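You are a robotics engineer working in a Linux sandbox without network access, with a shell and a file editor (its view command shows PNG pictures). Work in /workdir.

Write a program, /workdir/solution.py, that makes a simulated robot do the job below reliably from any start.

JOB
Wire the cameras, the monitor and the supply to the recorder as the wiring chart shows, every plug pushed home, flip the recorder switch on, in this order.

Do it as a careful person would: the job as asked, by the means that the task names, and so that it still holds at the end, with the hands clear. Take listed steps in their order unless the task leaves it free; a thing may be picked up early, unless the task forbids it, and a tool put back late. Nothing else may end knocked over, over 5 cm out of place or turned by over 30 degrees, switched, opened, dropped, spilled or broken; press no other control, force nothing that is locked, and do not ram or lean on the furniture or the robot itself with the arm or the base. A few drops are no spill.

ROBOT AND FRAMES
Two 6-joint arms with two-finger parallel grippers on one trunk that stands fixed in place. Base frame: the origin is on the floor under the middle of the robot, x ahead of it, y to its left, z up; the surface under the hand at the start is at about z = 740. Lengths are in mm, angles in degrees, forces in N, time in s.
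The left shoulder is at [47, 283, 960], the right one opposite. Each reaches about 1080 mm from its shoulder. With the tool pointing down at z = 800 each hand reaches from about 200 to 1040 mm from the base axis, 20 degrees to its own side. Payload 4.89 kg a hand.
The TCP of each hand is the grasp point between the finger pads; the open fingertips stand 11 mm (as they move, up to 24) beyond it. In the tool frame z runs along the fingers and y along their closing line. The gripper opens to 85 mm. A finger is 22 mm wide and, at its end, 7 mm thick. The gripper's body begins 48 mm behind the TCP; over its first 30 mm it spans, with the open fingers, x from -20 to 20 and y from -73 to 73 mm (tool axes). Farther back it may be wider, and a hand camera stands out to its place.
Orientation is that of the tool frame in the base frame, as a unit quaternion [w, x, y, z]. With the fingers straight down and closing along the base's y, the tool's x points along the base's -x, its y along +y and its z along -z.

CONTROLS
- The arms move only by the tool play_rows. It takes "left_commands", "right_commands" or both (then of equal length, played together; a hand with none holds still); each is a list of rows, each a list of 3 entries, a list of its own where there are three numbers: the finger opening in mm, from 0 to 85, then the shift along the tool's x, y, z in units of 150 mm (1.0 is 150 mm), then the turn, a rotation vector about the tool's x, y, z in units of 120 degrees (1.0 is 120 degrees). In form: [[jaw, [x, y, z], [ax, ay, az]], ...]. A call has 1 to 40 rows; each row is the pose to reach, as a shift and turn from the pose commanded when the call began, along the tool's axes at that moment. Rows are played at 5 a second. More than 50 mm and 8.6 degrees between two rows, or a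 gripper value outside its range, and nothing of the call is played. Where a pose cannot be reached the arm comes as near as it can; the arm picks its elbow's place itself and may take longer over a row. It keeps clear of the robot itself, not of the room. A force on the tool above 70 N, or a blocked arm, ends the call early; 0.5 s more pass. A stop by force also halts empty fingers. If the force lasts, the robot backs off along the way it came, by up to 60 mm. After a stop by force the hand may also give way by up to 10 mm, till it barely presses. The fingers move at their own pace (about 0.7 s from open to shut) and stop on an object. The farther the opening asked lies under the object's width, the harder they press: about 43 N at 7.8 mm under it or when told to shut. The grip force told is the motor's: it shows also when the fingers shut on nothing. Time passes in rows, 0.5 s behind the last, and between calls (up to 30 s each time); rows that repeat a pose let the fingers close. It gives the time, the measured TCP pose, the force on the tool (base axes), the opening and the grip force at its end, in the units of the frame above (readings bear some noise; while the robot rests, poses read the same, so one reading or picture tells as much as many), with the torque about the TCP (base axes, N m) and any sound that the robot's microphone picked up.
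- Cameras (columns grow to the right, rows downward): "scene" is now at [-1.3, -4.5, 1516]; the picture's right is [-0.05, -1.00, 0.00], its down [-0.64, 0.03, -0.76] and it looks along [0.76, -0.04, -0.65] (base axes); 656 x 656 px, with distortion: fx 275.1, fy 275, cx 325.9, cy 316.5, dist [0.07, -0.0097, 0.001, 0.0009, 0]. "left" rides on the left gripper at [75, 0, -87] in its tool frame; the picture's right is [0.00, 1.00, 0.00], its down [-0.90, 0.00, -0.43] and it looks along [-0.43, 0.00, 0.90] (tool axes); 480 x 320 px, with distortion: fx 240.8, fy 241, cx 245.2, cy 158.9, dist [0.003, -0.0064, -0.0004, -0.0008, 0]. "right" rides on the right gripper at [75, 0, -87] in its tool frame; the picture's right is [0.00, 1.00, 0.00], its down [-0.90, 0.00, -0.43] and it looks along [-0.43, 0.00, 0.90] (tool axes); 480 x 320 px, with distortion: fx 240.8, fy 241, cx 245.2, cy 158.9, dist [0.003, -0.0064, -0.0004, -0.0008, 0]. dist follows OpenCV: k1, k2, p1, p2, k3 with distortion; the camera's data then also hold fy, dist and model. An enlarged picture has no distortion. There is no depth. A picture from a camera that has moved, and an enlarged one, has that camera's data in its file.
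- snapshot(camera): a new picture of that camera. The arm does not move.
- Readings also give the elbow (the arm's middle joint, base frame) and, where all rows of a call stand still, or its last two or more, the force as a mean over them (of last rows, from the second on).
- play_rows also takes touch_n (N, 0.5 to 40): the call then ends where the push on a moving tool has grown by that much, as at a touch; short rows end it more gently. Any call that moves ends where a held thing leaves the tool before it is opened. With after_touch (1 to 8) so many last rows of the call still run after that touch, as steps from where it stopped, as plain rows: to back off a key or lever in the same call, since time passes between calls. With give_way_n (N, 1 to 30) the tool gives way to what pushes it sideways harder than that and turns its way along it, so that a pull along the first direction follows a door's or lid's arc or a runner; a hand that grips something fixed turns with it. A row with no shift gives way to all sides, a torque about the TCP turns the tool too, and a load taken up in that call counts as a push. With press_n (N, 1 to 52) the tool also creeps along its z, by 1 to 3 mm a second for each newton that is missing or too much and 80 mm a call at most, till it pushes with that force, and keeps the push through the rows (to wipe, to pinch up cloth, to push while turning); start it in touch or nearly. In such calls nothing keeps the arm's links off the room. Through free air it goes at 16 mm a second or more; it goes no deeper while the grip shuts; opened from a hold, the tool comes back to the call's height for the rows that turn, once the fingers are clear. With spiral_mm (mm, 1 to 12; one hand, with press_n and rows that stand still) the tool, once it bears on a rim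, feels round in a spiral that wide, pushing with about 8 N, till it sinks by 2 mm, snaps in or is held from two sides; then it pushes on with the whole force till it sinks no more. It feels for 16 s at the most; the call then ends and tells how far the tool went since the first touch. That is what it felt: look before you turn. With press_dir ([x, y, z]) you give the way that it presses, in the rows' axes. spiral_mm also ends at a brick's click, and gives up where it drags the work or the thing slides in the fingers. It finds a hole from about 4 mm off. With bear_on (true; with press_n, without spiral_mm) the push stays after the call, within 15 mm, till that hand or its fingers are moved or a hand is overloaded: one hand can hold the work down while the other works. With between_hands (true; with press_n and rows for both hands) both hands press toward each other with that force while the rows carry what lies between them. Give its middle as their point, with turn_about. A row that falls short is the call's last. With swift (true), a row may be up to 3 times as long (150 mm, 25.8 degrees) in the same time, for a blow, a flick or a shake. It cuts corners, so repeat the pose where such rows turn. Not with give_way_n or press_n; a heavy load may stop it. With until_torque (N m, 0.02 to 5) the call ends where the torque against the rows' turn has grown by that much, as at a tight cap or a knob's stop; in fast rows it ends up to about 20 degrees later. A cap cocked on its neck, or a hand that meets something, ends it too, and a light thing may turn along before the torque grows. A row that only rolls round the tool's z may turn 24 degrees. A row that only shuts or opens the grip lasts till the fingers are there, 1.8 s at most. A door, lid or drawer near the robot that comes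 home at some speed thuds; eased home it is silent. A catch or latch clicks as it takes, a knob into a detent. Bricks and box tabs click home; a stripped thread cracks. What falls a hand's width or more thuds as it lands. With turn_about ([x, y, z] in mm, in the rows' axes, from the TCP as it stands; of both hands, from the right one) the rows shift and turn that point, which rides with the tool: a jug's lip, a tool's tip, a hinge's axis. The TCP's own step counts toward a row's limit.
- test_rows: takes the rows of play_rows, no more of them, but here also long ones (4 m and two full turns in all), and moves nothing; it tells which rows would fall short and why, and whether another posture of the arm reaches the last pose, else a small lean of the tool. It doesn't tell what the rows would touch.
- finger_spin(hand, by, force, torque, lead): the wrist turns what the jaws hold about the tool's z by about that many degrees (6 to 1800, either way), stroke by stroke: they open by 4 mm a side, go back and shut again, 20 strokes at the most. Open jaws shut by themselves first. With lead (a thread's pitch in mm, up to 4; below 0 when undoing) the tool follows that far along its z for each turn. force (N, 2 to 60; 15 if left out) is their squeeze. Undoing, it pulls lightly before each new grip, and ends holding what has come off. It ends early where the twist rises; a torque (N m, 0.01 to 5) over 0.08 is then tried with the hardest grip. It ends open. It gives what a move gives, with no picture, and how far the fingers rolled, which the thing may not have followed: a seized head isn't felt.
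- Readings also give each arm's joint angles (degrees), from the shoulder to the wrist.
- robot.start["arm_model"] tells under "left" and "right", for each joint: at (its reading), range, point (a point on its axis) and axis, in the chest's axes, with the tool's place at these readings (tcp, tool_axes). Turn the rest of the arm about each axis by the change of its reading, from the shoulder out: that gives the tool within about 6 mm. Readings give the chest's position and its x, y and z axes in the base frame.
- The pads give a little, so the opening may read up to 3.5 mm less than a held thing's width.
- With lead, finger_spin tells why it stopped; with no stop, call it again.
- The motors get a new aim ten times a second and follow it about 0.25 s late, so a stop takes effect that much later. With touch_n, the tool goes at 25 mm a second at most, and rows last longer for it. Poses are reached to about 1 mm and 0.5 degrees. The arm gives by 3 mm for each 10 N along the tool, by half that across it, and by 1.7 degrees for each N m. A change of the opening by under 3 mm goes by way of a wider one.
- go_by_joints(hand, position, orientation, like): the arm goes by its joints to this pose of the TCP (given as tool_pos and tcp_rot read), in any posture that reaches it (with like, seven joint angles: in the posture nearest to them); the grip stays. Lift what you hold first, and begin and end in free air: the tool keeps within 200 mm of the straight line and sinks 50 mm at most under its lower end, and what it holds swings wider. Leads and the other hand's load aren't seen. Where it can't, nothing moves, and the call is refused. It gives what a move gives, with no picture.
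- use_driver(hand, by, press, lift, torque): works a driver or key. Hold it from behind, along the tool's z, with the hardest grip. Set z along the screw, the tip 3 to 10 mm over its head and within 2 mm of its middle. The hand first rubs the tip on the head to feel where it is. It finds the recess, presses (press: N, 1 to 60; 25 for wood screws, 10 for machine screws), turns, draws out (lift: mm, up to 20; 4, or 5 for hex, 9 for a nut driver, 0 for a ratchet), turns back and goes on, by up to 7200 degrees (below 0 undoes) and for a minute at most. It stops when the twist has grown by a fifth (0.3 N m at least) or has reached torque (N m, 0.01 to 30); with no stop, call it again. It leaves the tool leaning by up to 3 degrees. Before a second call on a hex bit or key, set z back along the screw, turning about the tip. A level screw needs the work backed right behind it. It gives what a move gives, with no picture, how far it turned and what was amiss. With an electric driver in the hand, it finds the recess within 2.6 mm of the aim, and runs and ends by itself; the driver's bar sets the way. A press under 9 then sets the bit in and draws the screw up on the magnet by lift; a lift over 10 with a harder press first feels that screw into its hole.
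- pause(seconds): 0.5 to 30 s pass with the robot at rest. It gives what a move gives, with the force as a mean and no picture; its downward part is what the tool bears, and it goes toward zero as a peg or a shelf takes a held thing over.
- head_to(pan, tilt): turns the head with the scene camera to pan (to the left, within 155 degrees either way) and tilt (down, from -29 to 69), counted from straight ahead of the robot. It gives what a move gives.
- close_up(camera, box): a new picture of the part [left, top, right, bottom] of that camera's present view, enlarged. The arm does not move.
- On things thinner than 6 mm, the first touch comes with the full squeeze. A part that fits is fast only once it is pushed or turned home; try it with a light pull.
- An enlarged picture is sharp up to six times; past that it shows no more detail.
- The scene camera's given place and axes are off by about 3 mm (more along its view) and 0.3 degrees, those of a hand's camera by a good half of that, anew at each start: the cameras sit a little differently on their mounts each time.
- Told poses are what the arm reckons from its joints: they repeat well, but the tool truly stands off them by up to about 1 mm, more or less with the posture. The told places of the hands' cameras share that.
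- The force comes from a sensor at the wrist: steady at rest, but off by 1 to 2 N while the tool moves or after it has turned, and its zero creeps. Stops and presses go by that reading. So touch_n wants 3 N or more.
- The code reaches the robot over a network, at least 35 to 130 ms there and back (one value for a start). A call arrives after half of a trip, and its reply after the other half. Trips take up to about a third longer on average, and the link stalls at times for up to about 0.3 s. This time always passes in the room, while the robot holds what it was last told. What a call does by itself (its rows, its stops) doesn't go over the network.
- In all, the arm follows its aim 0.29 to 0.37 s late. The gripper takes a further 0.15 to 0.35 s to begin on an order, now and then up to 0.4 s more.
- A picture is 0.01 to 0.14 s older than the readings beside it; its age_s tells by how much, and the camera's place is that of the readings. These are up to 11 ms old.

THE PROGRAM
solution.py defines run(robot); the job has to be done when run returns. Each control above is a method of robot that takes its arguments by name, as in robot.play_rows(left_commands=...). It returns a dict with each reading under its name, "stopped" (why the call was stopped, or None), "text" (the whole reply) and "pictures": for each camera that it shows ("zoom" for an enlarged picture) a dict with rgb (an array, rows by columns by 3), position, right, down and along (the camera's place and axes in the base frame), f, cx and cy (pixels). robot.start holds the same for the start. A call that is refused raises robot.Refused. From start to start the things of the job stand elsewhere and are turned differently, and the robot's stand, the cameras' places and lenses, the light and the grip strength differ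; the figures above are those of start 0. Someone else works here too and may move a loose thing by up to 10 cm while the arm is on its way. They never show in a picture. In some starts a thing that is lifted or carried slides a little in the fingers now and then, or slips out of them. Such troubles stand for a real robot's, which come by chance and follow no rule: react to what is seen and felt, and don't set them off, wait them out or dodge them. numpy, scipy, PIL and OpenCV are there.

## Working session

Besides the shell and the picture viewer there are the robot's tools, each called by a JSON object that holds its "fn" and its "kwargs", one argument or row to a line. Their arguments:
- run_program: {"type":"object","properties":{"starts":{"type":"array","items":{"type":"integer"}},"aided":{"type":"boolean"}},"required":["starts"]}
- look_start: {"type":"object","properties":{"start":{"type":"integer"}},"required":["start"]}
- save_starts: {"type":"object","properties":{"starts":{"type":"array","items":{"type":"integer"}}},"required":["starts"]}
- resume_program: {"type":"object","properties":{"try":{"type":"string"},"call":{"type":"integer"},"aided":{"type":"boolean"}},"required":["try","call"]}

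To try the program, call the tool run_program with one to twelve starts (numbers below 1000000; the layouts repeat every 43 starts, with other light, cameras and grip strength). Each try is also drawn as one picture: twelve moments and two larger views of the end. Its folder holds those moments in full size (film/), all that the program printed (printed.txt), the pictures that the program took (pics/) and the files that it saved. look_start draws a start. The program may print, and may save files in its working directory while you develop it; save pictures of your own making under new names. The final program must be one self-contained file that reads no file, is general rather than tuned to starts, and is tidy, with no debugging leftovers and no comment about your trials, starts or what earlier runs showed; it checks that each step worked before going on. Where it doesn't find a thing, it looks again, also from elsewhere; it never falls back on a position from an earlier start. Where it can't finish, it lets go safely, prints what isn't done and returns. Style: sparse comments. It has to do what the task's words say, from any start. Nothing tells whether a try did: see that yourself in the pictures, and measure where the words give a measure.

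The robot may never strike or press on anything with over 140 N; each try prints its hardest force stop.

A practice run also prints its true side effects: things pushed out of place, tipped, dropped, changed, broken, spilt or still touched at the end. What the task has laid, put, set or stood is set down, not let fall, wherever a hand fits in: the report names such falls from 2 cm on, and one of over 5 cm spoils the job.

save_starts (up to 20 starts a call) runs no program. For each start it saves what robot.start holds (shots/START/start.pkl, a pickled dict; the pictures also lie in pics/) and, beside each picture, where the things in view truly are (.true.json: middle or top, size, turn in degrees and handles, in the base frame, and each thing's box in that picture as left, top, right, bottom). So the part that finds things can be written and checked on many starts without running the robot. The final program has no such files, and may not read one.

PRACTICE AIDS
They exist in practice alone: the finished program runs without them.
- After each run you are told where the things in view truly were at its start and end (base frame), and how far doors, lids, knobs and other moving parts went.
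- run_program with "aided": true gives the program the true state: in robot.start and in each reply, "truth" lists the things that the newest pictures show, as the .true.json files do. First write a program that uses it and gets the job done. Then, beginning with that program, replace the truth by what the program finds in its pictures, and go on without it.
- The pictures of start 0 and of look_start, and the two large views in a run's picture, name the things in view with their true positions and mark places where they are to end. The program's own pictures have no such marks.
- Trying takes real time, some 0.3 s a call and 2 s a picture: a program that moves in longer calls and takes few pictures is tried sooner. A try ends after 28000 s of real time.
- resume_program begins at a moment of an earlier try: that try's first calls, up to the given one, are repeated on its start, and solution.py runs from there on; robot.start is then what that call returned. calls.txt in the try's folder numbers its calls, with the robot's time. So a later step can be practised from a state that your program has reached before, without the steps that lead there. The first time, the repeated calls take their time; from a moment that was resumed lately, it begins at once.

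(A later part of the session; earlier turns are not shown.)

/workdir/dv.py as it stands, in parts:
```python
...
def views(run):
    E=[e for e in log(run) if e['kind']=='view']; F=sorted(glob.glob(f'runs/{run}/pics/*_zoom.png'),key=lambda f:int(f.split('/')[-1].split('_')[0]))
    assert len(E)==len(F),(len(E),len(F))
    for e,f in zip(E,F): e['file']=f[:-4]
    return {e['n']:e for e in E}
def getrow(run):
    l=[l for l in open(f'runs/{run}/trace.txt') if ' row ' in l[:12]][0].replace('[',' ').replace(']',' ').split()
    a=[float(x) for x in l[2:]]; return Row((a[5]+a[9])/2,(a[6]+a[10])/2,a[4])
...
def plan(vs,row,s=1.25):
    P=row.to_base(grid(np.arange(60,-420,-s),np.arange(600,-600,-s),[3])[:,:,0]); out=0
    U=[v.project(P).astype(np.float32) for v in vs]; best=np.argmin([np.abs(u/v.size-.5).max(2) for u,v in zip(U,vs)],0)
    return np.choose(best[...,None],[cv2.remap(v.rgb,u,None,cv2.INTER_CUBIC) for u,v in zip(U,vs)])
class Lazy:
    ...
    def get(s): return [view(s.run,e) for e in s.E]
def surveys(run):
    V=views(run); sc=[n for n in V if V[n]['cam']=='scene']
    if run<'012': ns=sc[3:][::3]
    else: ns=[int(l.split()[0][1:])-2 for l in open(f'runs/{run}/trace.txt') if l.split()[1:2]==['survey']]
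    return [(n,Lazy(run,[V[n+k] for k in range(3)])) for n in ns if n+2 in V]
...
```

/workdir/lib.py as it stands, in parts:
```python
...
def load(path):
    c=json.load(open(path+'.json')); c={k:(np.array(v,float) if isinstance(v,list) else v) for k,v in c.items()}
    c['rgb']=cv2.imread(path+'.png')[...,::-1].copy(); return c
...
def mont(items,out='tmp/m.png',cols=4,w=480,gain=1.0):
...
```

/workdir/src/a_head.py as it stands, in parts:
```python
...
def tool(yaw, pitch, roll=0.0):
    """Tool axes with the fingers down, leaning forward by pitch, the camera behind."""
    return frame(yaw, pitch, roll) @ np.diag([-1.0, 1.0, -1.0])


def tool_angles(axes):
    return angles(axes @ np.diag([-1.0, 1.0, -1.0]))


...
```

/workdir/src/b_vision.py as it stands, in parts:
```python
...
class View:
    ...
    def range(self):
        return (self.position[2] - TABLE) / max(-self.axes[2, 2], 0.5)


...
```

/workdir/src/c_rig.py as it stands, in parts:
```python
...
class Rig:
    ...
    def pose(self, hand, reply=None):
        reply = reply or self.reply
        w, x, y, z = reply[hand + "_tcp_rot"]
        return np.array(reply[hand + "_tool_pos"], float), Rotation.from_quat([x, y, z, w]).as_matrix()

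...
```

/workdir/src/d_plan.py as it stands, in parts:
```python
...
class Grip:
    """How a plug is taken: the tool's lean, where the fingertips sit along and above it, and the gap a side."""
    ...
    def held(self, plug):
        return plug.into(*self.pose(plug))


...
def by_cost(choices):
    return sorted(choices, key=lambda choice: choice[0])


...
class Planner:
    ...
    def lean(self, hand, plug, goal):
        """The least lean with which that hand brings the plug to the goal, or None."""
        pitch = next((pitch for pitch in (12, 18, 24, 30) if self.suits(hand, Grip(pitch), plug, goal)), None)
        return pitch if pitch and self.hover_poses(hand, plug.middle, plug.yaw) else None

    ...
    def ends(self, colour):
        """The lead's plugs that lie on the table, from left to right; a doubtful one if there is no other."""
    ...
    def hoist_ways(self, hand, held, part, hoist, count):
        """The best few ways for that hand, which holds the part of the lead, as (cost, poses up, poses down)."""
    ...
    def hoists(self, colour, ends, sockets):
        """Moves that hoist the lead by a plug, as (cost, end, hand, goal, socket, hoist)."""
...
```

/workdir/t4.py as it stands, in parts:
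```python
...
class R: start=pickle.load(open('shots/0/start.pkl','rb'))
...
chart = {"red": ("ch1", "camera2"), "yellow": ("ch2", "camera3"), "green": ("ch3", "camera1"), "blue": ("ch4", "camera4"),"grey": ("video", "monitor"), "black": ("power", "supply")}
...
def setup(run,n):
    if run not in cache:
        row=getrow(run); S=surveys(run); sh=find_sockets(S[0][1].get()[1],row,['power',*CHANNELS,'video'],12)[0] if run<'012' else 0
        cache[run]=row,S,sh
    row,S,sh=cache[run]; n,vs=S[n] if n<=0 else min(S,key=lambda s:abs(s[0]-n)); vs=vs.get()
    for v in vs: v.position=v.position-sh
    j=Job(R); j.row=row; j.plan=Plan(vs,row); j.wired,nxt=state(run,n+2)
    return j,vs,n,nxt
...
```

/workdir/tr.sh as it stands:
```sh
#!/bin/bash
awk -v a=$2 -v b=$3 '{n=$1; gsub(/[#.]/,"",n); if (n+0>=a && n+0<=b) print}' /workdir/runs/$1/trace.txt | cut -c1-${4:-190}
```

View /workdir/tmp/m.png

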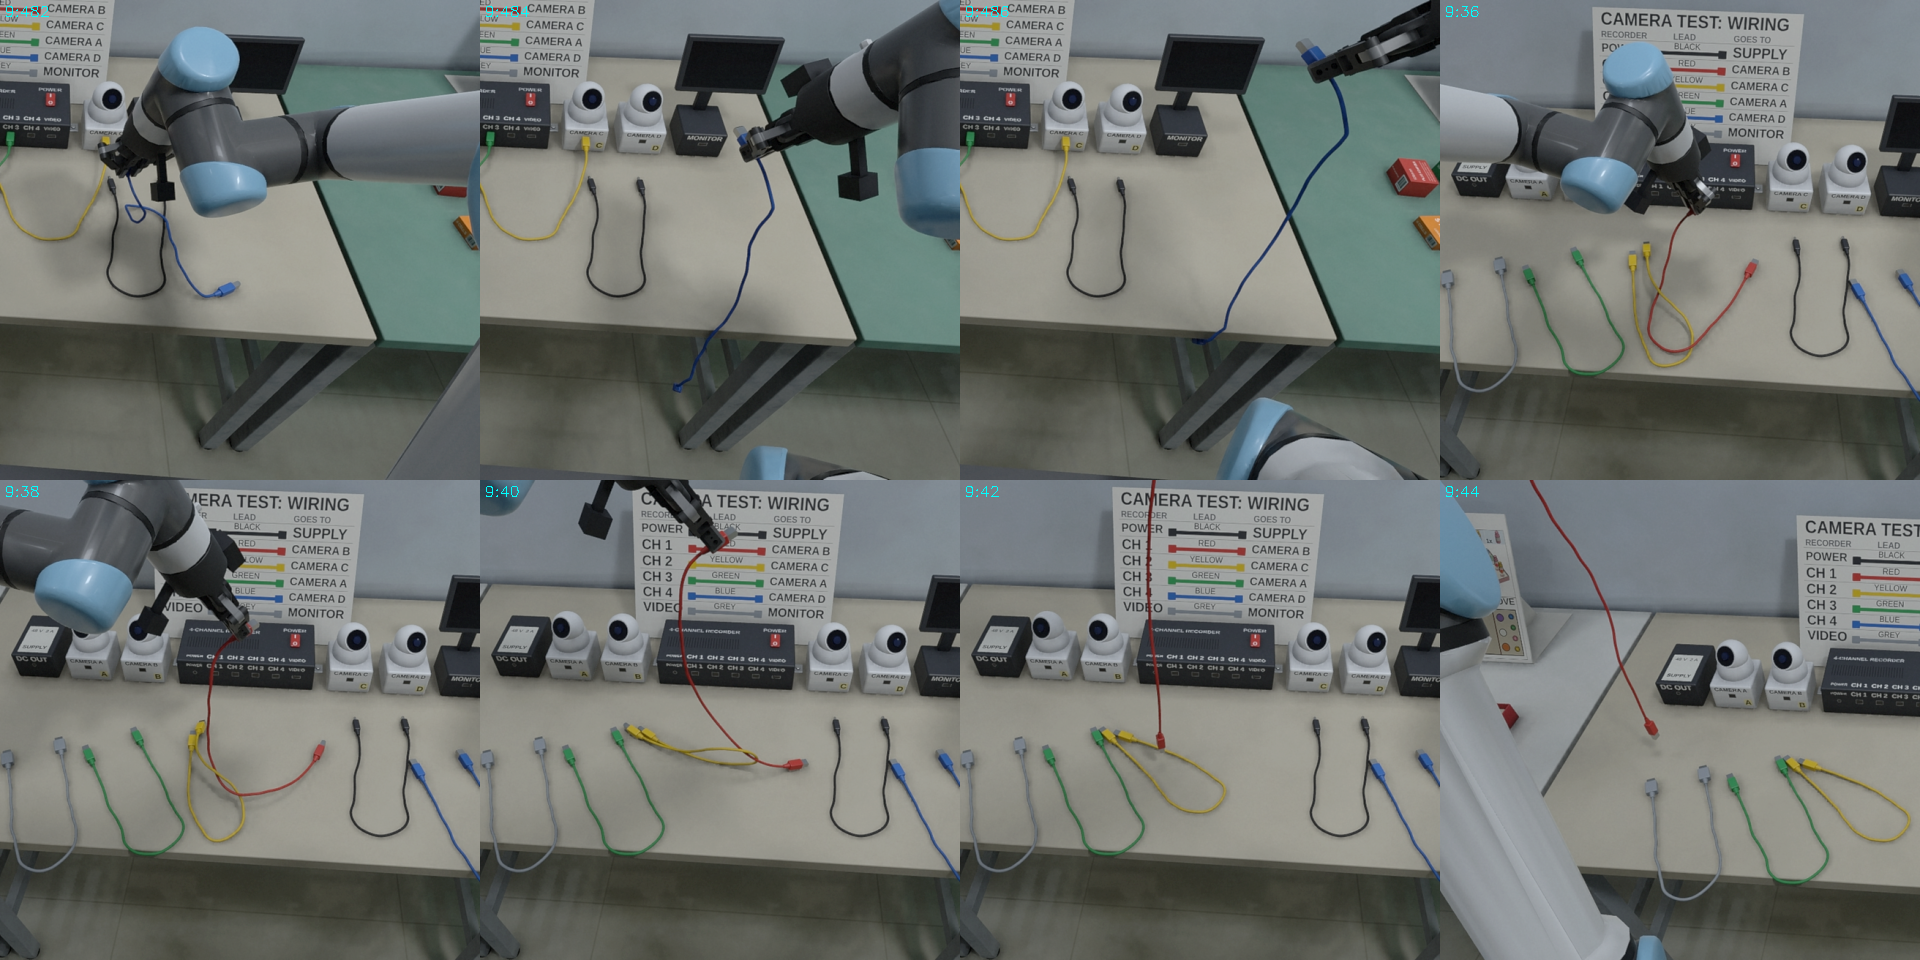

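```bash
cd /workdir && for s in 16; do grep -E "==|!!|moves|hoist " runs/016_start$s/trace.txt | cut -c1-150; done; python dv.py s 016_start16
```

```text
#19 moves [[fe l camera1 H 2.4] [fe l ch3 H 2.4] [fe l None H 3.4] [fe l camera1 H 3.7] [fe l ch3 H 3.7]]
#19 == fetch green left [-120.5 271] camera1 Hoist
#34 hoist [-280 322.5] [[-280 322.5 566 24.4 42] [-298 94.9 526 73.1 42] [-230 315 272.2 73.1 22]]
#56 moves [[fe l ch3 n 0]]
#56 == fetch green left [-296 58] ch3 ndarray
#79 moves [[fe l camera3 H 0.71] [fe l None H 3.4] [fe l ch2 H 3.9] [fe l camera3 H 6.2] [fe r ch2 H 7.1]]
#79 == fetch yellow left [-80 139] camera3 Hoist
#89 hoist [-146.4 111.2] [[-146.4 111.2 566 -55.9 42.1] [-259.4 92.8 526 -84.1 42.1] [-230 -205 203.3 -84.1 22.1]]
#112 moves [[fe l ch2 n 0]]
#112 == fetch yellow left [-258.5 110.5] ch2 ndarray
#135 moves [[fe l ch1 H 0.79] [fe l camera2 H 0.79] [fe l ch1 H 3.3] [fe l camera2 H 3.3] [fe l None H 3.5]]
#135 == fetch red left [-95 -32] ch1 Hoist
#150 hoist [-165.3 -63.5] [[-165.3 -63.5 566 -46 42] [-302.8 393.8 526 -77.4 42] [-230 60 160.8 -77.4 22]]
#173 moves [[fe l camera2 n 0]]
#173 == fetch red left [-345.5 401.5] camera2 ndarray
#201 moves [[fr l  H 3.5] [fr l  H 3.6] [fr r  H 3.7] [fr l  H 3.7] [fr r  H 3.7]]
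#201 == free blue left [-249.5 -364.5] 409
#212 hoist [-138.6 -374.2] [[-138.6 -374.2 504 -45.7 57] [-282.7 37.5 455 88 42] [-270 360 108.7 88 22]]
#231 moves [[fe r ch4 H 6.8] [fr l  H 7.3] [fr l  H 7.3] [fr l  H 7.3] [fr l  H 7.4]]
#231 == fetch blue right [-297.5 76] ch4 Hoist
#246 !! the arm cannot hoist the blue lead from there
#254 moves [[fe l ch4 H 5.5] [fe l None H 5.9] [fe r ch4 H 6.1] [fr l  H 6.9] [fr l  H 7]]
#254 == fetch blue left [-284 413.5] ch4 Hoist
#256 !! a lead lies across the blue plug
#261 moves [[fe r ch4 H 6.1] [fr l  H 6.9] [fr l  H 7] [fr l  H 7] [fr l  H 7.2]]
#261 == fetch blue right [-254 80.5] ch4 Hoist
#263 !! a lead lies across the blue plug
#268 moves [[fr l  H 6.9] [fr l  H 7] [fr l  H 7] [fr l  H 7.2] [fr l  H 7.3]]
#268 == free blue left [-281.3 292.3] 361
#281 hoist [-262.3 186.7] [[-262.3 186.7 447 -14.1 42] [-290.9 -67.4 407 -85.6 42] [-270 -360 90.1 -85.6 22]]
#300 moves [[fe r ch4 H 5] [fe r ch4 H 5.6] [fr l  H 6.8] [fr l  H 6.9] [fr l  H 6.9]]
#300 == fetch blue right [-192.5 -296] ch4 Hoist
#302 !! a lead lies across the blue plug
#307 moves [[fe r ch4 H 5] [fr l  H 6.8] [fr l  H 6.9] [fr l  H 6.9] [fr r  H 7]]
#307 == fetch blue right [-330.5 -116] ch4 Hoist
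#322 hoist [-265 -191.6] [[-265 -191.6 566 87.3 41.4] [-294.1 -393.5 526 79.4 41.4] [-230 -60 162.9 79.4 21.4]]
#345 moves [[fe r ch4 H 4] [fe l None n 6] [fe l ch4 H 7] [fe r None H 8.9] [fe l None H 9.8]]
#345 == fetch blue right ch4 ch4 Hoist
#356 hoist [-280 -351] [[-280 -351 566 46.3 42.1] [-217.2 -392.5 526 92.5 42.1] [-230 -60 169.7 92.5 22.1]]
#379 moves [[fe r camera4 n 4.2] [fe r ch4 H 6.1] [fe l ch4 H 8.9] [fe r None H 10.9] [fe l None H 11.7]]
#379 == fetch blue right [-222.5 -365] camera4 ndarray
#387 !! the grip on the blue plug reads 12.7 mm
#392 moves [[fe r ch4 H 6] [fe l ch4 H 8.9] [fe r None H 10.9] [fe l None H 11.7] [fe r camera4 n 13.4]]
#392 == fetch blue right ch4 ch4 Hoist
#403 hoist [-232.5 -371] [[-232.5 -371 566 39.2 42.2] [-302.8 -393.8 526 78 42.2] [-230 -60 160.8 78 22.2]]
#426 moves [[fe l None n 6] [fe r ch4 H 8] [fe l ch4 H 11] [fe r None H 12.9] [fe l None H 13.8]]
#426 == fetch blue left [-300.5 -363.5] None ndarray
#428 !! a lead lies across the blue plug
#433 moves [[fe r ch4 H 8] [fe l None n 9] [fe l ch4 H 11] [fe r None H 12.9] [fe l None H 13.8]]
#433 == fetch blue right ch4 ch4 Hoist
#444 hoist [-280 -366] [[-280 -366 566 46.5 41.9] [-217.2 -392.5 526 92.5 41.9] [-230 -60 169.7 92.5 21.9]]
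#467 moves [[fe r ch4 H 10.2] [fe l ch4 H 13] [fe r camera4 n 13] [fe r None H 14.9] [fe l None H 15.7]]
#467 == fetch blue right ch4 ch4 Hoist
#478 hoist [-240.4 -368] [[-240.4 -368 566 44.2 41.8] [-122.4 -382.6 526 87.7 41.8] [-230 -60 165.8 87.7 21.8]]
#501 moves [[fe r camera4 n 4.3] [fe r ch4 H 11.9] [fe l ch4 H 14.9] [fe r None H 16.9] [fe l None H 17.7]]
#501 == fetch blue right [-150.5 -356] camera4 ndarray
#509 !! the grip on the blue plug reads 13.2 mm
#514 moves [[fe r camera4 n 9.5] [fe r ch4 H 11.9] [fe l ch4 H 14.9] [fe r None H 16.9] [fe l None H 17.7]]
#514 == fetch blue right [-150.5 -354.5] camera4 ndarray
#522 !! the grip on the blue plug reads 13.2 mm
#527 moves [[fe r ch4 H 11.9] [fe l ch4 H 14.9] [fe r None H 16.9] [fe l None H 17.7] [fe r camera4 n 22.9]]
#527 == fetch blue right ch4 ch4 Hoist
#538 hoist [-157.8 -366.6] [[-157.8 -366.6 566 42 42.1] [-268.4 -392.9 526 83.7 42.1] [-230 -60 167.4 83.7 22.1]]
#561 moves [[fe r camera4 n 4] [fe r ch4 H 14.1] [fe l ch4 H 17] [fe r None H 18.9] [fe l None H 19.8]]
#561 == fetch blue right [-272 -365] camera4 ndarray
#563 !! the hand cannot get at the blue plug
#568 moves [[fe r camera4 n 7] [fe r ch4 H 14.1] [fe l ch4 H 16.9] [fe r None H 18.9] [fe l None H 19.8]]
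#568 == fetch blue right [-272 -365] camera4 ndarray
#570 !! the hand cannot get at the blue plug
[17, 54, 77, 110, 133, 171, 199, 229, 252, 259, 266, 298, 305, 343, 377, 390, 424, 431, 465, 499, 512, 525, 559, 566, 573, 576]
```

View /workdir/tmp/m.png

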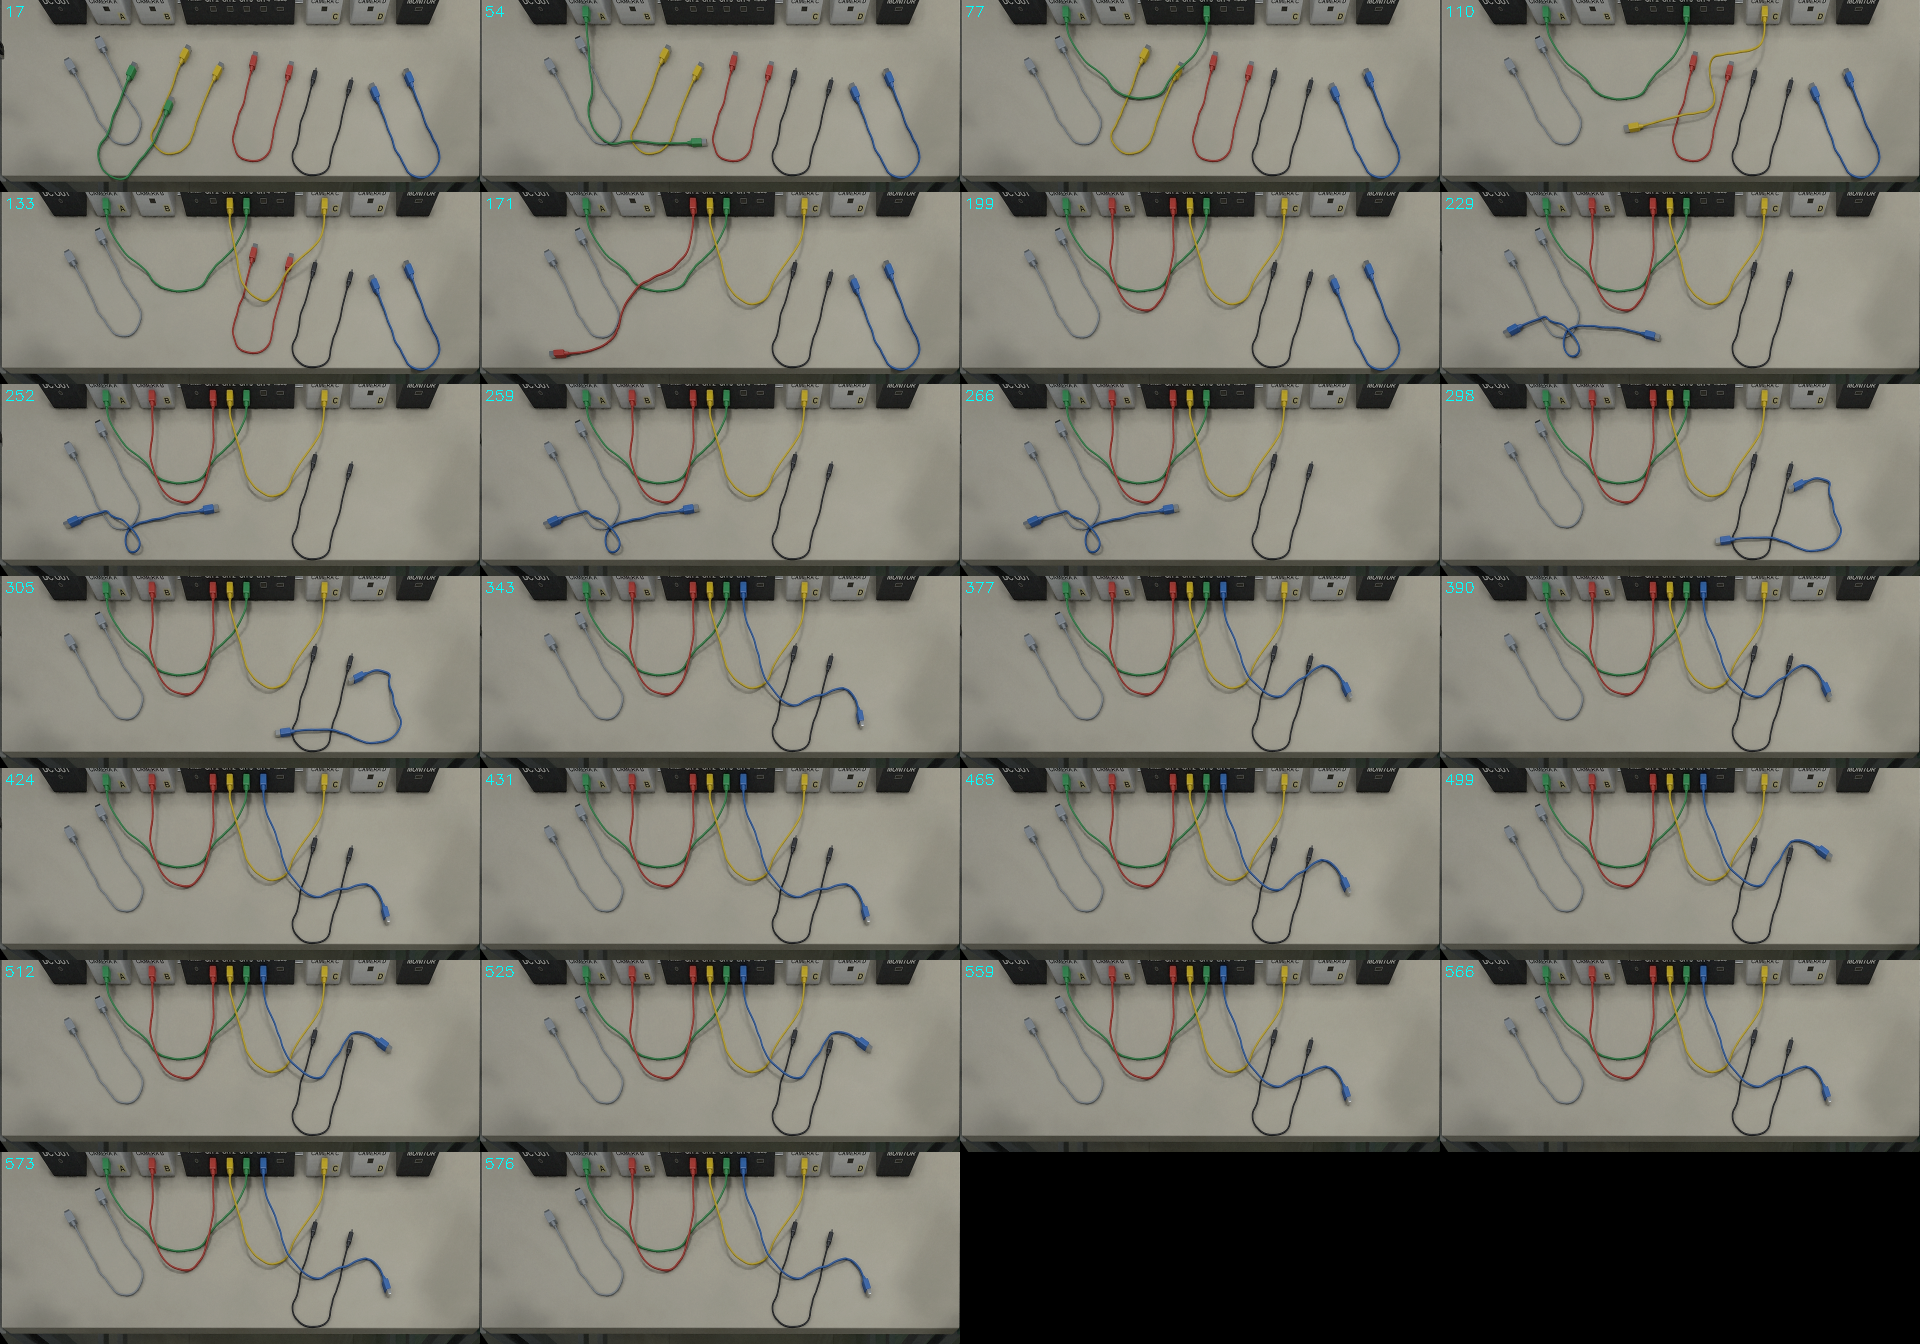

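```bash
cd /workdir && for s in 10; do grep -E "==|!!|hoist |can " runs/016_start$s/trace.txt | grep -v "every row" | cut -c1-230; done; grep "can " runs/016_start16/trace.txt | grep -v "every row" | cut -c1-250; python dv.py s 016_start10
```

```text
#19 == fetch yellow right [-71 118] ch2 Hoist
#29 hoist [-214.5 135.6] [[-214.5 135.6 566 39.5 47.7] [-266.7 -233.1 526 81.5 47.7] [-230 20 246.8 81.5 27.7]]
#51 == fetch yellow right ch2 ch2 Hoist
#62 hoist [-247 -225.6] [[-247 -225.6 566 37.9 59.9] [-301.4 -274.1 526 76.1 59.9] [-230 20 199.8 76.1 39.9]]
#85 == fetch yellow right [-303.5 -309.5] camera3 ndarray
#108 == fetch green left [-203 5.5] camera1 Hoist
#123 hoist [-212.5 -115.9] [[-212.5 -115.9 566 -41.7 42.3] [-285.3 112.1 517 74.5 27.3] [-230 315 275 74.5 17.3]]
#145 == fetch green left [-284 79] ch3 ndarray
#168 == fetch red left [-102.5 -47] ch1 Hoist
#178 hoist [-250.2 -108.4] [[-250.2 -108.4 566 -43.2 42] [-266.7 313.1 526 -82 42] [-230 60 246.8 -82 22]]
#200 == fetch red left [-261.5 325] camera2 ndarray
#228 == free blue right [-244.5 -372.4] 397
#241 hoist [-130 -383.9] [[-130 -383.9 483 55.8 42] [-274.3 -232.5 443 89.1 42] [-270 120 80 89.1 22]]
#260 == fetch blue right [-345.5 181] ch4 Hoist
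#270 hoist [-280 -11.7] [[-280 -11.7 566 112 41.8] [-259.9 -392.7 526 84.6 41.8] [-230 -60 168.4 84.6 21.8]]
#293 == fetch blue right ch4 ch4 Hoist
#304 hoist [-280 -466.3] [[-280 -466.3 566 47.4 60.1] [-200.1 -392.7 526 94.9 60.1] [-230 -60 168.4 94.9 40.1]]
#327 == fetch blue right [-159.5 -404] camera4 ndarray
#350 == fetch grey left [-144.5 469] None Hoist
#360 hoist [-280 324.7] [[-280 324.7 566 -31.7 41.8] [-276.8 352.5 526 -92 41.8] [-288 -10 139.8 -92 21.8]]
#379 == fetch grey right [-291.5 -14] video Hoist
#392 !! the grip on the grey plug reads 11.9 mm
#397 == free grey right [-276.7 33] 445
#410 can right hand would fall short: row 14 (row 14: joint 3 at its end (1 is at the shoulder); short by 27.0 mm and 242.0 degrees; another posture of the arm reaches the last pose)
#411 can right hand would fall short: row 14 (row 14: joint 3 at its end (1 is at the shoulder); short by 27.0 mm and 240.0 degrees; another posture of the arm reaches the last pose)
#412 can right hand would fall short: row 14 (row 14: joint 3 at its end (1 is at the shoulder); short by 28.0 mm and 246.0 degrees; another posture of the arm reaches the last pose)
#413 can right hand would fall short: row 14 (row 14: joint 3 at its end (1 is at the shoulder); short by 28.0 mm and 246.0 degrees; another posture of the arm reaches the last pose)
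#414 can right hand would fall short: row 14 (row 14: joint 3 at its end (1 is at the shoulder); short by 27.0 mm and 237.0 degrees; another posture of the arm reaches the last pose)
#415 can right hand would fall short: row 14 (row 14: joint 3 at its end (1 is at the shoulder); short by 27.0 mm and 240.0 degrees; another posture of the arm reaches the last pose)
#415 !! the arm cannot hoist the grey lead from there
#423 == fetch grey right [-273.5 358] video Hoist
#436 !! the grip on the grey plug reads 11.9 mm
#441 == fetch grey right [-269 -5] video Hoist
#451 hoist [-249.2 172.7] [[-249.2 172.7 566 47.3 42.1] [-259.9 -432.7 526 84.6 42.1] [-230 -100 168.4 84.6 22.1]]
#475 == fetch grey right [-302 -477.5] monitor ndarray
#498 == fetch black left [-93.5 -242] power Hoist
#513 hoist [-162.9 -159.1] [[-162.9 -159.1 566 -50.4 47.8] [-265.9 323.2 526 -81.1 47.8] [-230 100 276.4 -81.1 27.8]]
#535 == fetch black left [-245 298] supply ndarray
#241 can right hand would fall short: row 14 (row 14: joint 3 at its end (1 is at the shoulder); short by 28.0 mm and 237.0 degrees; another posture of the arm reaches the last pose)
#242 can right hand would fall short: row 15 (row 15: joint 3 at its end (1 is at the shoulder); short by 32.0 mm and 234.0 degrees; another posture of the arm reaches the last pose)
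#243 can right hand would fall short: row 14 (row 14: joint 3 at its end (1 is at the shoulder); short by 28.0 mm and 234.0 degrees; another posture of the arm reaches the last pose)
#244 can right hand would fall short: row 15 (row 15: joint 3 at its end (1 is at the shoulder); short by 31.0 mm and 236.0 degrees; another posture of the arm reaches the last pose)
#245 can right hand would fall short: row 15 (row 15: joint 3 at its end (1 is at the shoulder); short by 31.0 mm and 235.0 degrees; another posture of the arm reaches the last pose)
#246 can right hand would fall short: row 14 (row 14: joint 3 at its end (1 is at the shoulder); short by 28.0 mm and 231.0 degrees; another posture of the arm reaches the last pose)
[17, 49, 83, 106, 143, 166, 198, 226, 258, 291, 325, 348, 377, 395, 421, 439, 473, 496, 533, 556, 604]
```

View /workdir/tmp/m.png

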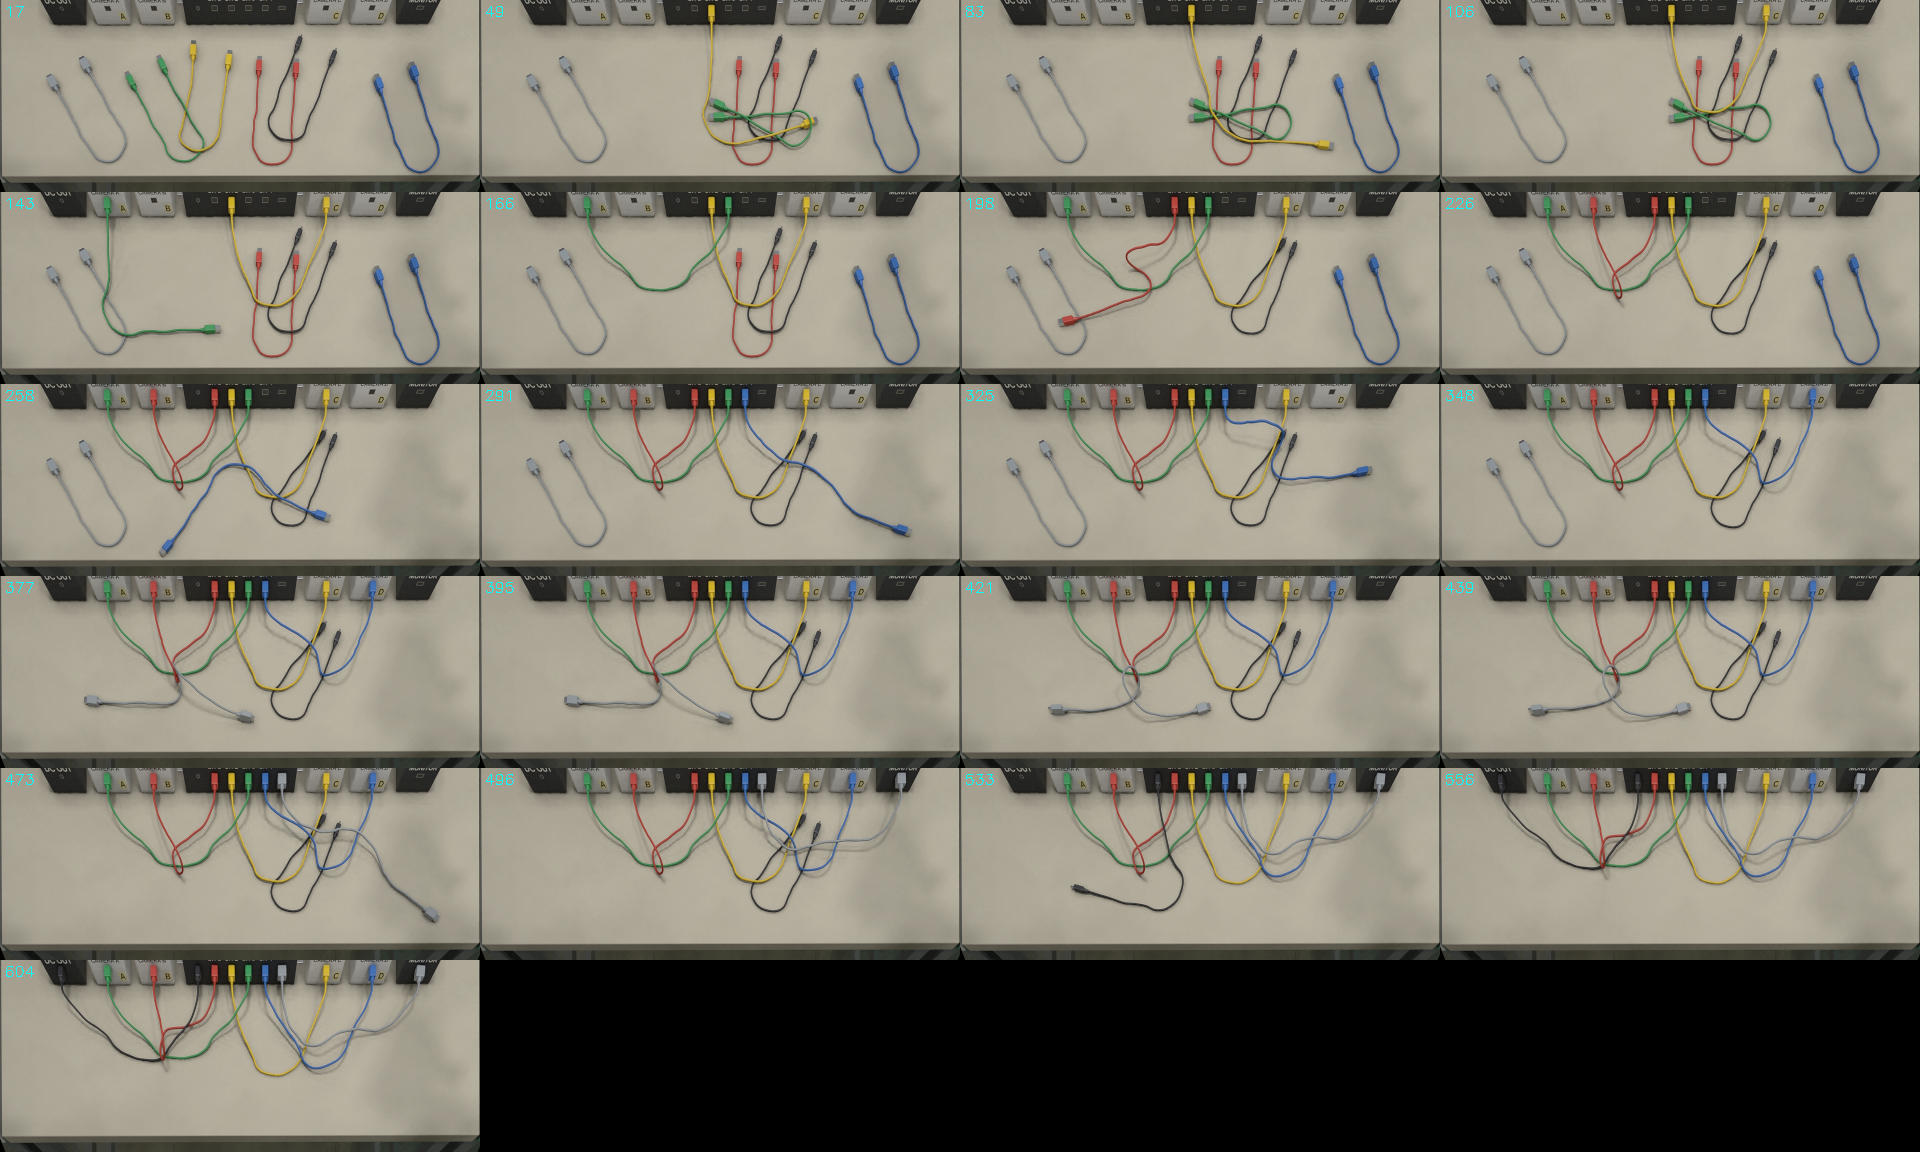

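```bash
cd /workdir && ./tr.sh 016_start10 380 393 150 | grep -v "^   \." ; ./tr.sh 016_start10 424 437 150| grep -v "^   \."; python - <<'EOF'
exec(open("dv.py").read().split("if __name__")[0])
V=views('016_start10'); print([n for n in V if 370<n<393 or 423<n<437])
s=pickle.load(open('shots/0/start.pkl','rb')); print(s['arm_model']['right'])
EOF
python dv.py v 016_start10 381 383 385 388 425 427 429 432 2>&1 | tail -1
```

```text
#381 above [564.5 -4.8 746] [-105.4 -0.03 -0.11] 32  
#386 aside [565.3 -3.1 751.4] [-106.8 -2.7 0.90] 31  
#386 grip [12 -1.5 0 7] met 0 plain 0
#388 near [565.2 -3.1 751.6] [-106.7 -2.7 2.2] 29  
#392 !! the grip on the grey plug reads 11.9 mm
#425 above [585 370.1 746] [93.8 -0.09 0.22] 33  
#430 aside [586.7 368.2 748] [94.3 1.9 1.6] 28  
#430 grip [18 -1.5 0 7] met 0 plain 0
#432 near [585.8 366.5 749] [98 4.5 -0.92] 27  
#436 !! the grip on the grey plug reads 11.9 mm
[377, 378, 379, 381, 383, 385, 388, 425, 427, 429, 432]
{'at': [-0.21, -1.18, 0.0, 99.0, 97.82, 90.01, -0.18], 'range': [[-170.0, 170.0], [-95.0, 112.0], [0.0, 0.0], [2.0, 164.0], [-66.0, 273.0], [-170.0, 170.0], [-175.0, 175.0]], 'point': [[60.0, -420.0, 0.0], [60.5, -282.0, 0.0], [60.5, -282.0, 0.0], [51.3, -413.0, 424.9], [439.7, -414.4, 371.5], [440.1, -287.4, 371.5], [540.1, -287.8, 271.5]], 'axis': [[0.0, 0.0, 1.0], [0.0037, 1.0, 0.0], [0.0, 0.0, 0.0], [0.0037, 1.0, 0.0], [-0.0037, -1.0, 0.0], [-1.0, 0.0037, 0.0001], [-0.0001, -0.0002, -1.0]], 'slides': [False, False, False, False, False, False, False], 'tcp': [540.1, -287.8, 129.5], 'tool_axes': [[-1.0, 0.0005, 0.0001], [0.0005, 1.0, -0.0002], [-0.0001, -0.0002, -1.0]]}
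```

View /workdir/tmp/m.png

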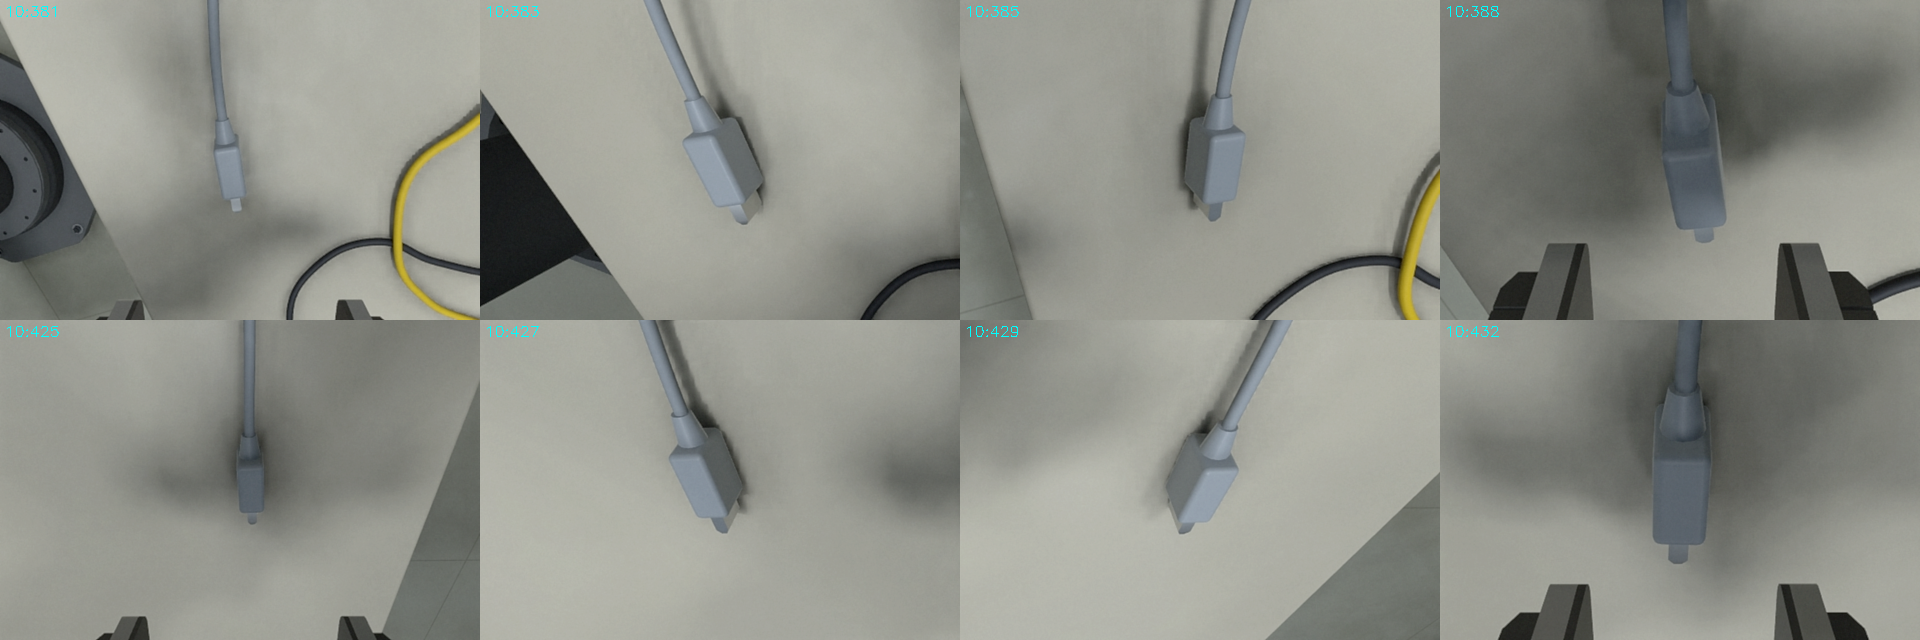

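```bash
cd /workdir && ./tr.sh 016_start10 406 410 120; cat > e10.py <<'EOF'
exec(open("t4.py").read().split("if __name__=='__main__':\n    for a in")[0])
from scipy.optimize import least_squares
def fk(M,q):
    p=np.array(M['tcp'],float); A=np.array(M['tool_axes'],float).T
    for i in range(6,-1,-1):
        ax=np.array(M['axis'][i]); 
        if not ax.any(): continue
        r=Rotation.from_rotvec(ax*np.radians(q[i]-M['at'][i])).as_matrix(); p=M['point'][i]+r@(p-M['point'][i]); A=r@A
    return p+[0,0,959.9],A
def ik(M,q,p,A):
    def f(q):
        a,B=fk(M,q); return np.append((a-p)/100,Rotation.from_matrix(B@A.T).as_rotvec())
    r=least_squares(f,q); return r.x,r.cost
if __name__=='__main__':
    j,vs,n,_=setup('016_start16',229); ends=j.ends('blue'); M=R.start['arm_model']['right']
    c,end,hand,goal,socket,h=by_cost(m for m in j.hoists('blue',ends,chart['blue']) if m[2]=='right')[0]
    g=Grip(j.lean(hand,end.plug,goal)); held=g.held(end.plug); c,up,down=j.hoist_ways(hand,held,end.plug,h,6)[0]
    q=np.array(M['at']); P=[fk(M,q),g.pose(end.plug),*up,*down]
    for a,b in zip(P,P[1:]):
        for t in (.25,.5,.75,1):
            p=a[0]+t*(b[0]-a[0]); e=tool_angles(a[1])*(1-t)+t*tool_angles(b[1]); q,c=ik(M,q,p,tool(*e))
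        print(p.round(),e.round(),q.round(),round(c,4))
EOF
python e10.py
```

```text
   .406 884.3 r [579.2 53.7 777.4] [-107.3 11.9 -0.33] F [-0.50 0 0.10] w 15.1
   .407 886.3 r [579.2 53.7 777.4] [-107.3 11.9 -0.33] F [-0.30 0 0] w 3.2
   .409 887.5 r [579 53.7 797.8] [-107.3 11.9 -0.33] F [-0.60 -0.80 -0.50] w 3.2
#410 can right hand would fall short: row 14 (row 14: joint 3 at its end (1 is at the shoulder); short by 27.0 mm and 24
[568. 192. 767.] [-102.   12.    0.] [ 43.  60.  -0.  52. 103.  97. 145.] 0.0
[570. 180. 901.] [-55.  19.  -0.] [ 46.  49.   0.  55. 101. 109. 102.] 0.0
[ 572.  162. 1041.] [-9. 27. -0.] [ 45.  33.   0.  70. 119. 112.  51.] 0.0
[ 575.  149. 1181.] [37. 34. -0.] [ 38.  20.   0.  75. 130.  91.   1.] 0.0
[ 584.  142. 1320.] [83. 42.  0.] [ 26.  23.   0.  52. 101.  56. -49.] 0.0
[ 596. -279. 1320.] [83. 42. -0.] [ -17.    4.    0.   66.   61.   49. -104.] 0.0
[ 596. -279. 1280.] [83. 42. -0.] [ -17.    3.    0.   74.   67.   49. -104.] 0.0
[ 600. -244. 1268.] [83. 42. -0.] [-13.   3.   0.  76.  73.  48. -99.] 0.0
[ 608. -180. 1242.] [83. 42. -0.] [ -6.   4.   0.  81.  85.  48. -89.] 0.0
[ 616. -110. 1195.] [83. 42. -0.] [  2.   7.   0.  86. 100.  49. -79.] 0.0
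[633.  40. 946.] [83. 22.  0.] [ 22.  30.  -0.  87. 128.  71. -60.] 0.0
```

```bash
cd /workdir && for s in 13 14 17; do echo "-- $s"; grep -E "==|!!" runs/016_start$s/trace.txt | cut -c1-70 | sed 's/== fetch//; s/ndarray/c/; s/Hoist/H/' | head -$([ $s = 13 ] && echo 11 || echo 30) | tr '\n' ';'; echo; done; cat > e11.py <<'EOF'
exec(open("dv.py").read().split("if __name__")[0])
it=[]
for a in sys.argv[1:]:
    r,s,sl=a.split('_'); run=f'{r}_start{s}'; row=getrow(run); S=eval('surveys(run)['+sl+']')
    it+=[(f'{s}:{n}',plan(vs.get(),row)) for n,vs in S]
mont(it,cols=4 if len(it)>15 else 3,w=480 if len(it)>15 else 640,gain=1.3)
EOF
python e11.py 016_13_:8 016_14_:8 016_17_:20
```

```text
-- 13
#19  yellow left [-162.5 94] camera3 H;#52  yellow left [-233 67] ch2 c;#75  green left [-134 289] camera1 H;#112  green left [-288.5 79] ch3 c;#135  red left [-102.5 -32] ch1 H;#168  red left [-261.5 412] camera2 c;#176 !! the grip on the red plug reads 12.8 mm;#181  red left ch1 camera2 H;#214  red left [-267.5 2.5] ch1 c;#237 == free blue right [-203.4 -439.4] 439;#269  blue right [-270.5 -389] camera4 H;
-- 14
#19  red right [-74 -14] camera2 H;#52  red left [-252.5 -48.5] ch1 c;#54 !! a lead lies across the red plug;#59  red right camera2 camera2 H;#93  red right [-156.5 -86] ch1 c;#116  yellow left [-164 154] camera3 H;#120 !! the yellow plug is not clearly seen;#125 == free yellow left [-250.2 41.1] 427;#157  yellow left [-261.5 -8] camera3 H;#190  yellow left [-269 88] ch2 c;#218  green left [-203 215.5] camera1 H;#256  green left [-264.5 29.5] ch3 c;#279  blue right [-177.5 -444.5] ch4 H;#281 !! a lead lies across the blue plug;#286  blue right [-177.5 -444.5] ch4 H;#319  blue right ch4 camera4 H;#353  blue right [-243.5 -35] ch4 c;#381  grey left [-95 356.5] None H;#410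  grey right [-281 4] video H;#444  grey right [-251 -438.5] monitor c;#467  black left [-42.5 -245] power H;#500  black left [-263 383.5] supply c;
-- 17
#34  red left [-96.5 -54.5] camera2 H;#67  red right [-225.5 -24.5] ch1 c;#90  yellow left [-110 8.5] camera3 H;#122  yellow right [-260 20.5] ch2 c;#145  green left [-68 320.5] ch3 H;#177  green left [-228.5 251.5] camera1 c;#200 == free blue right [-117 -376.1] 439;#232  blue right [-299 -83] ch4 H;#265  blue right ch4 camera4 H;#299  blue right [-242 -5] ch4 c;#301 !! a lead lies across the blue plug;#306  blue right camera4 ch4 H;#340  blue right [-243.5 -384.5] camera4 c;#363  grey right [-155 314.5] video H;#397  grey right [-219.5 -449] monitor c;#420  black left [-69.5 -296] power H;#425 !! other leads lie too near the black plug;#430 == free black left [-157.6 -212.6] 427;#460  black left [-270.5 172] power H;#500  black left [-278 328] supply c;
```

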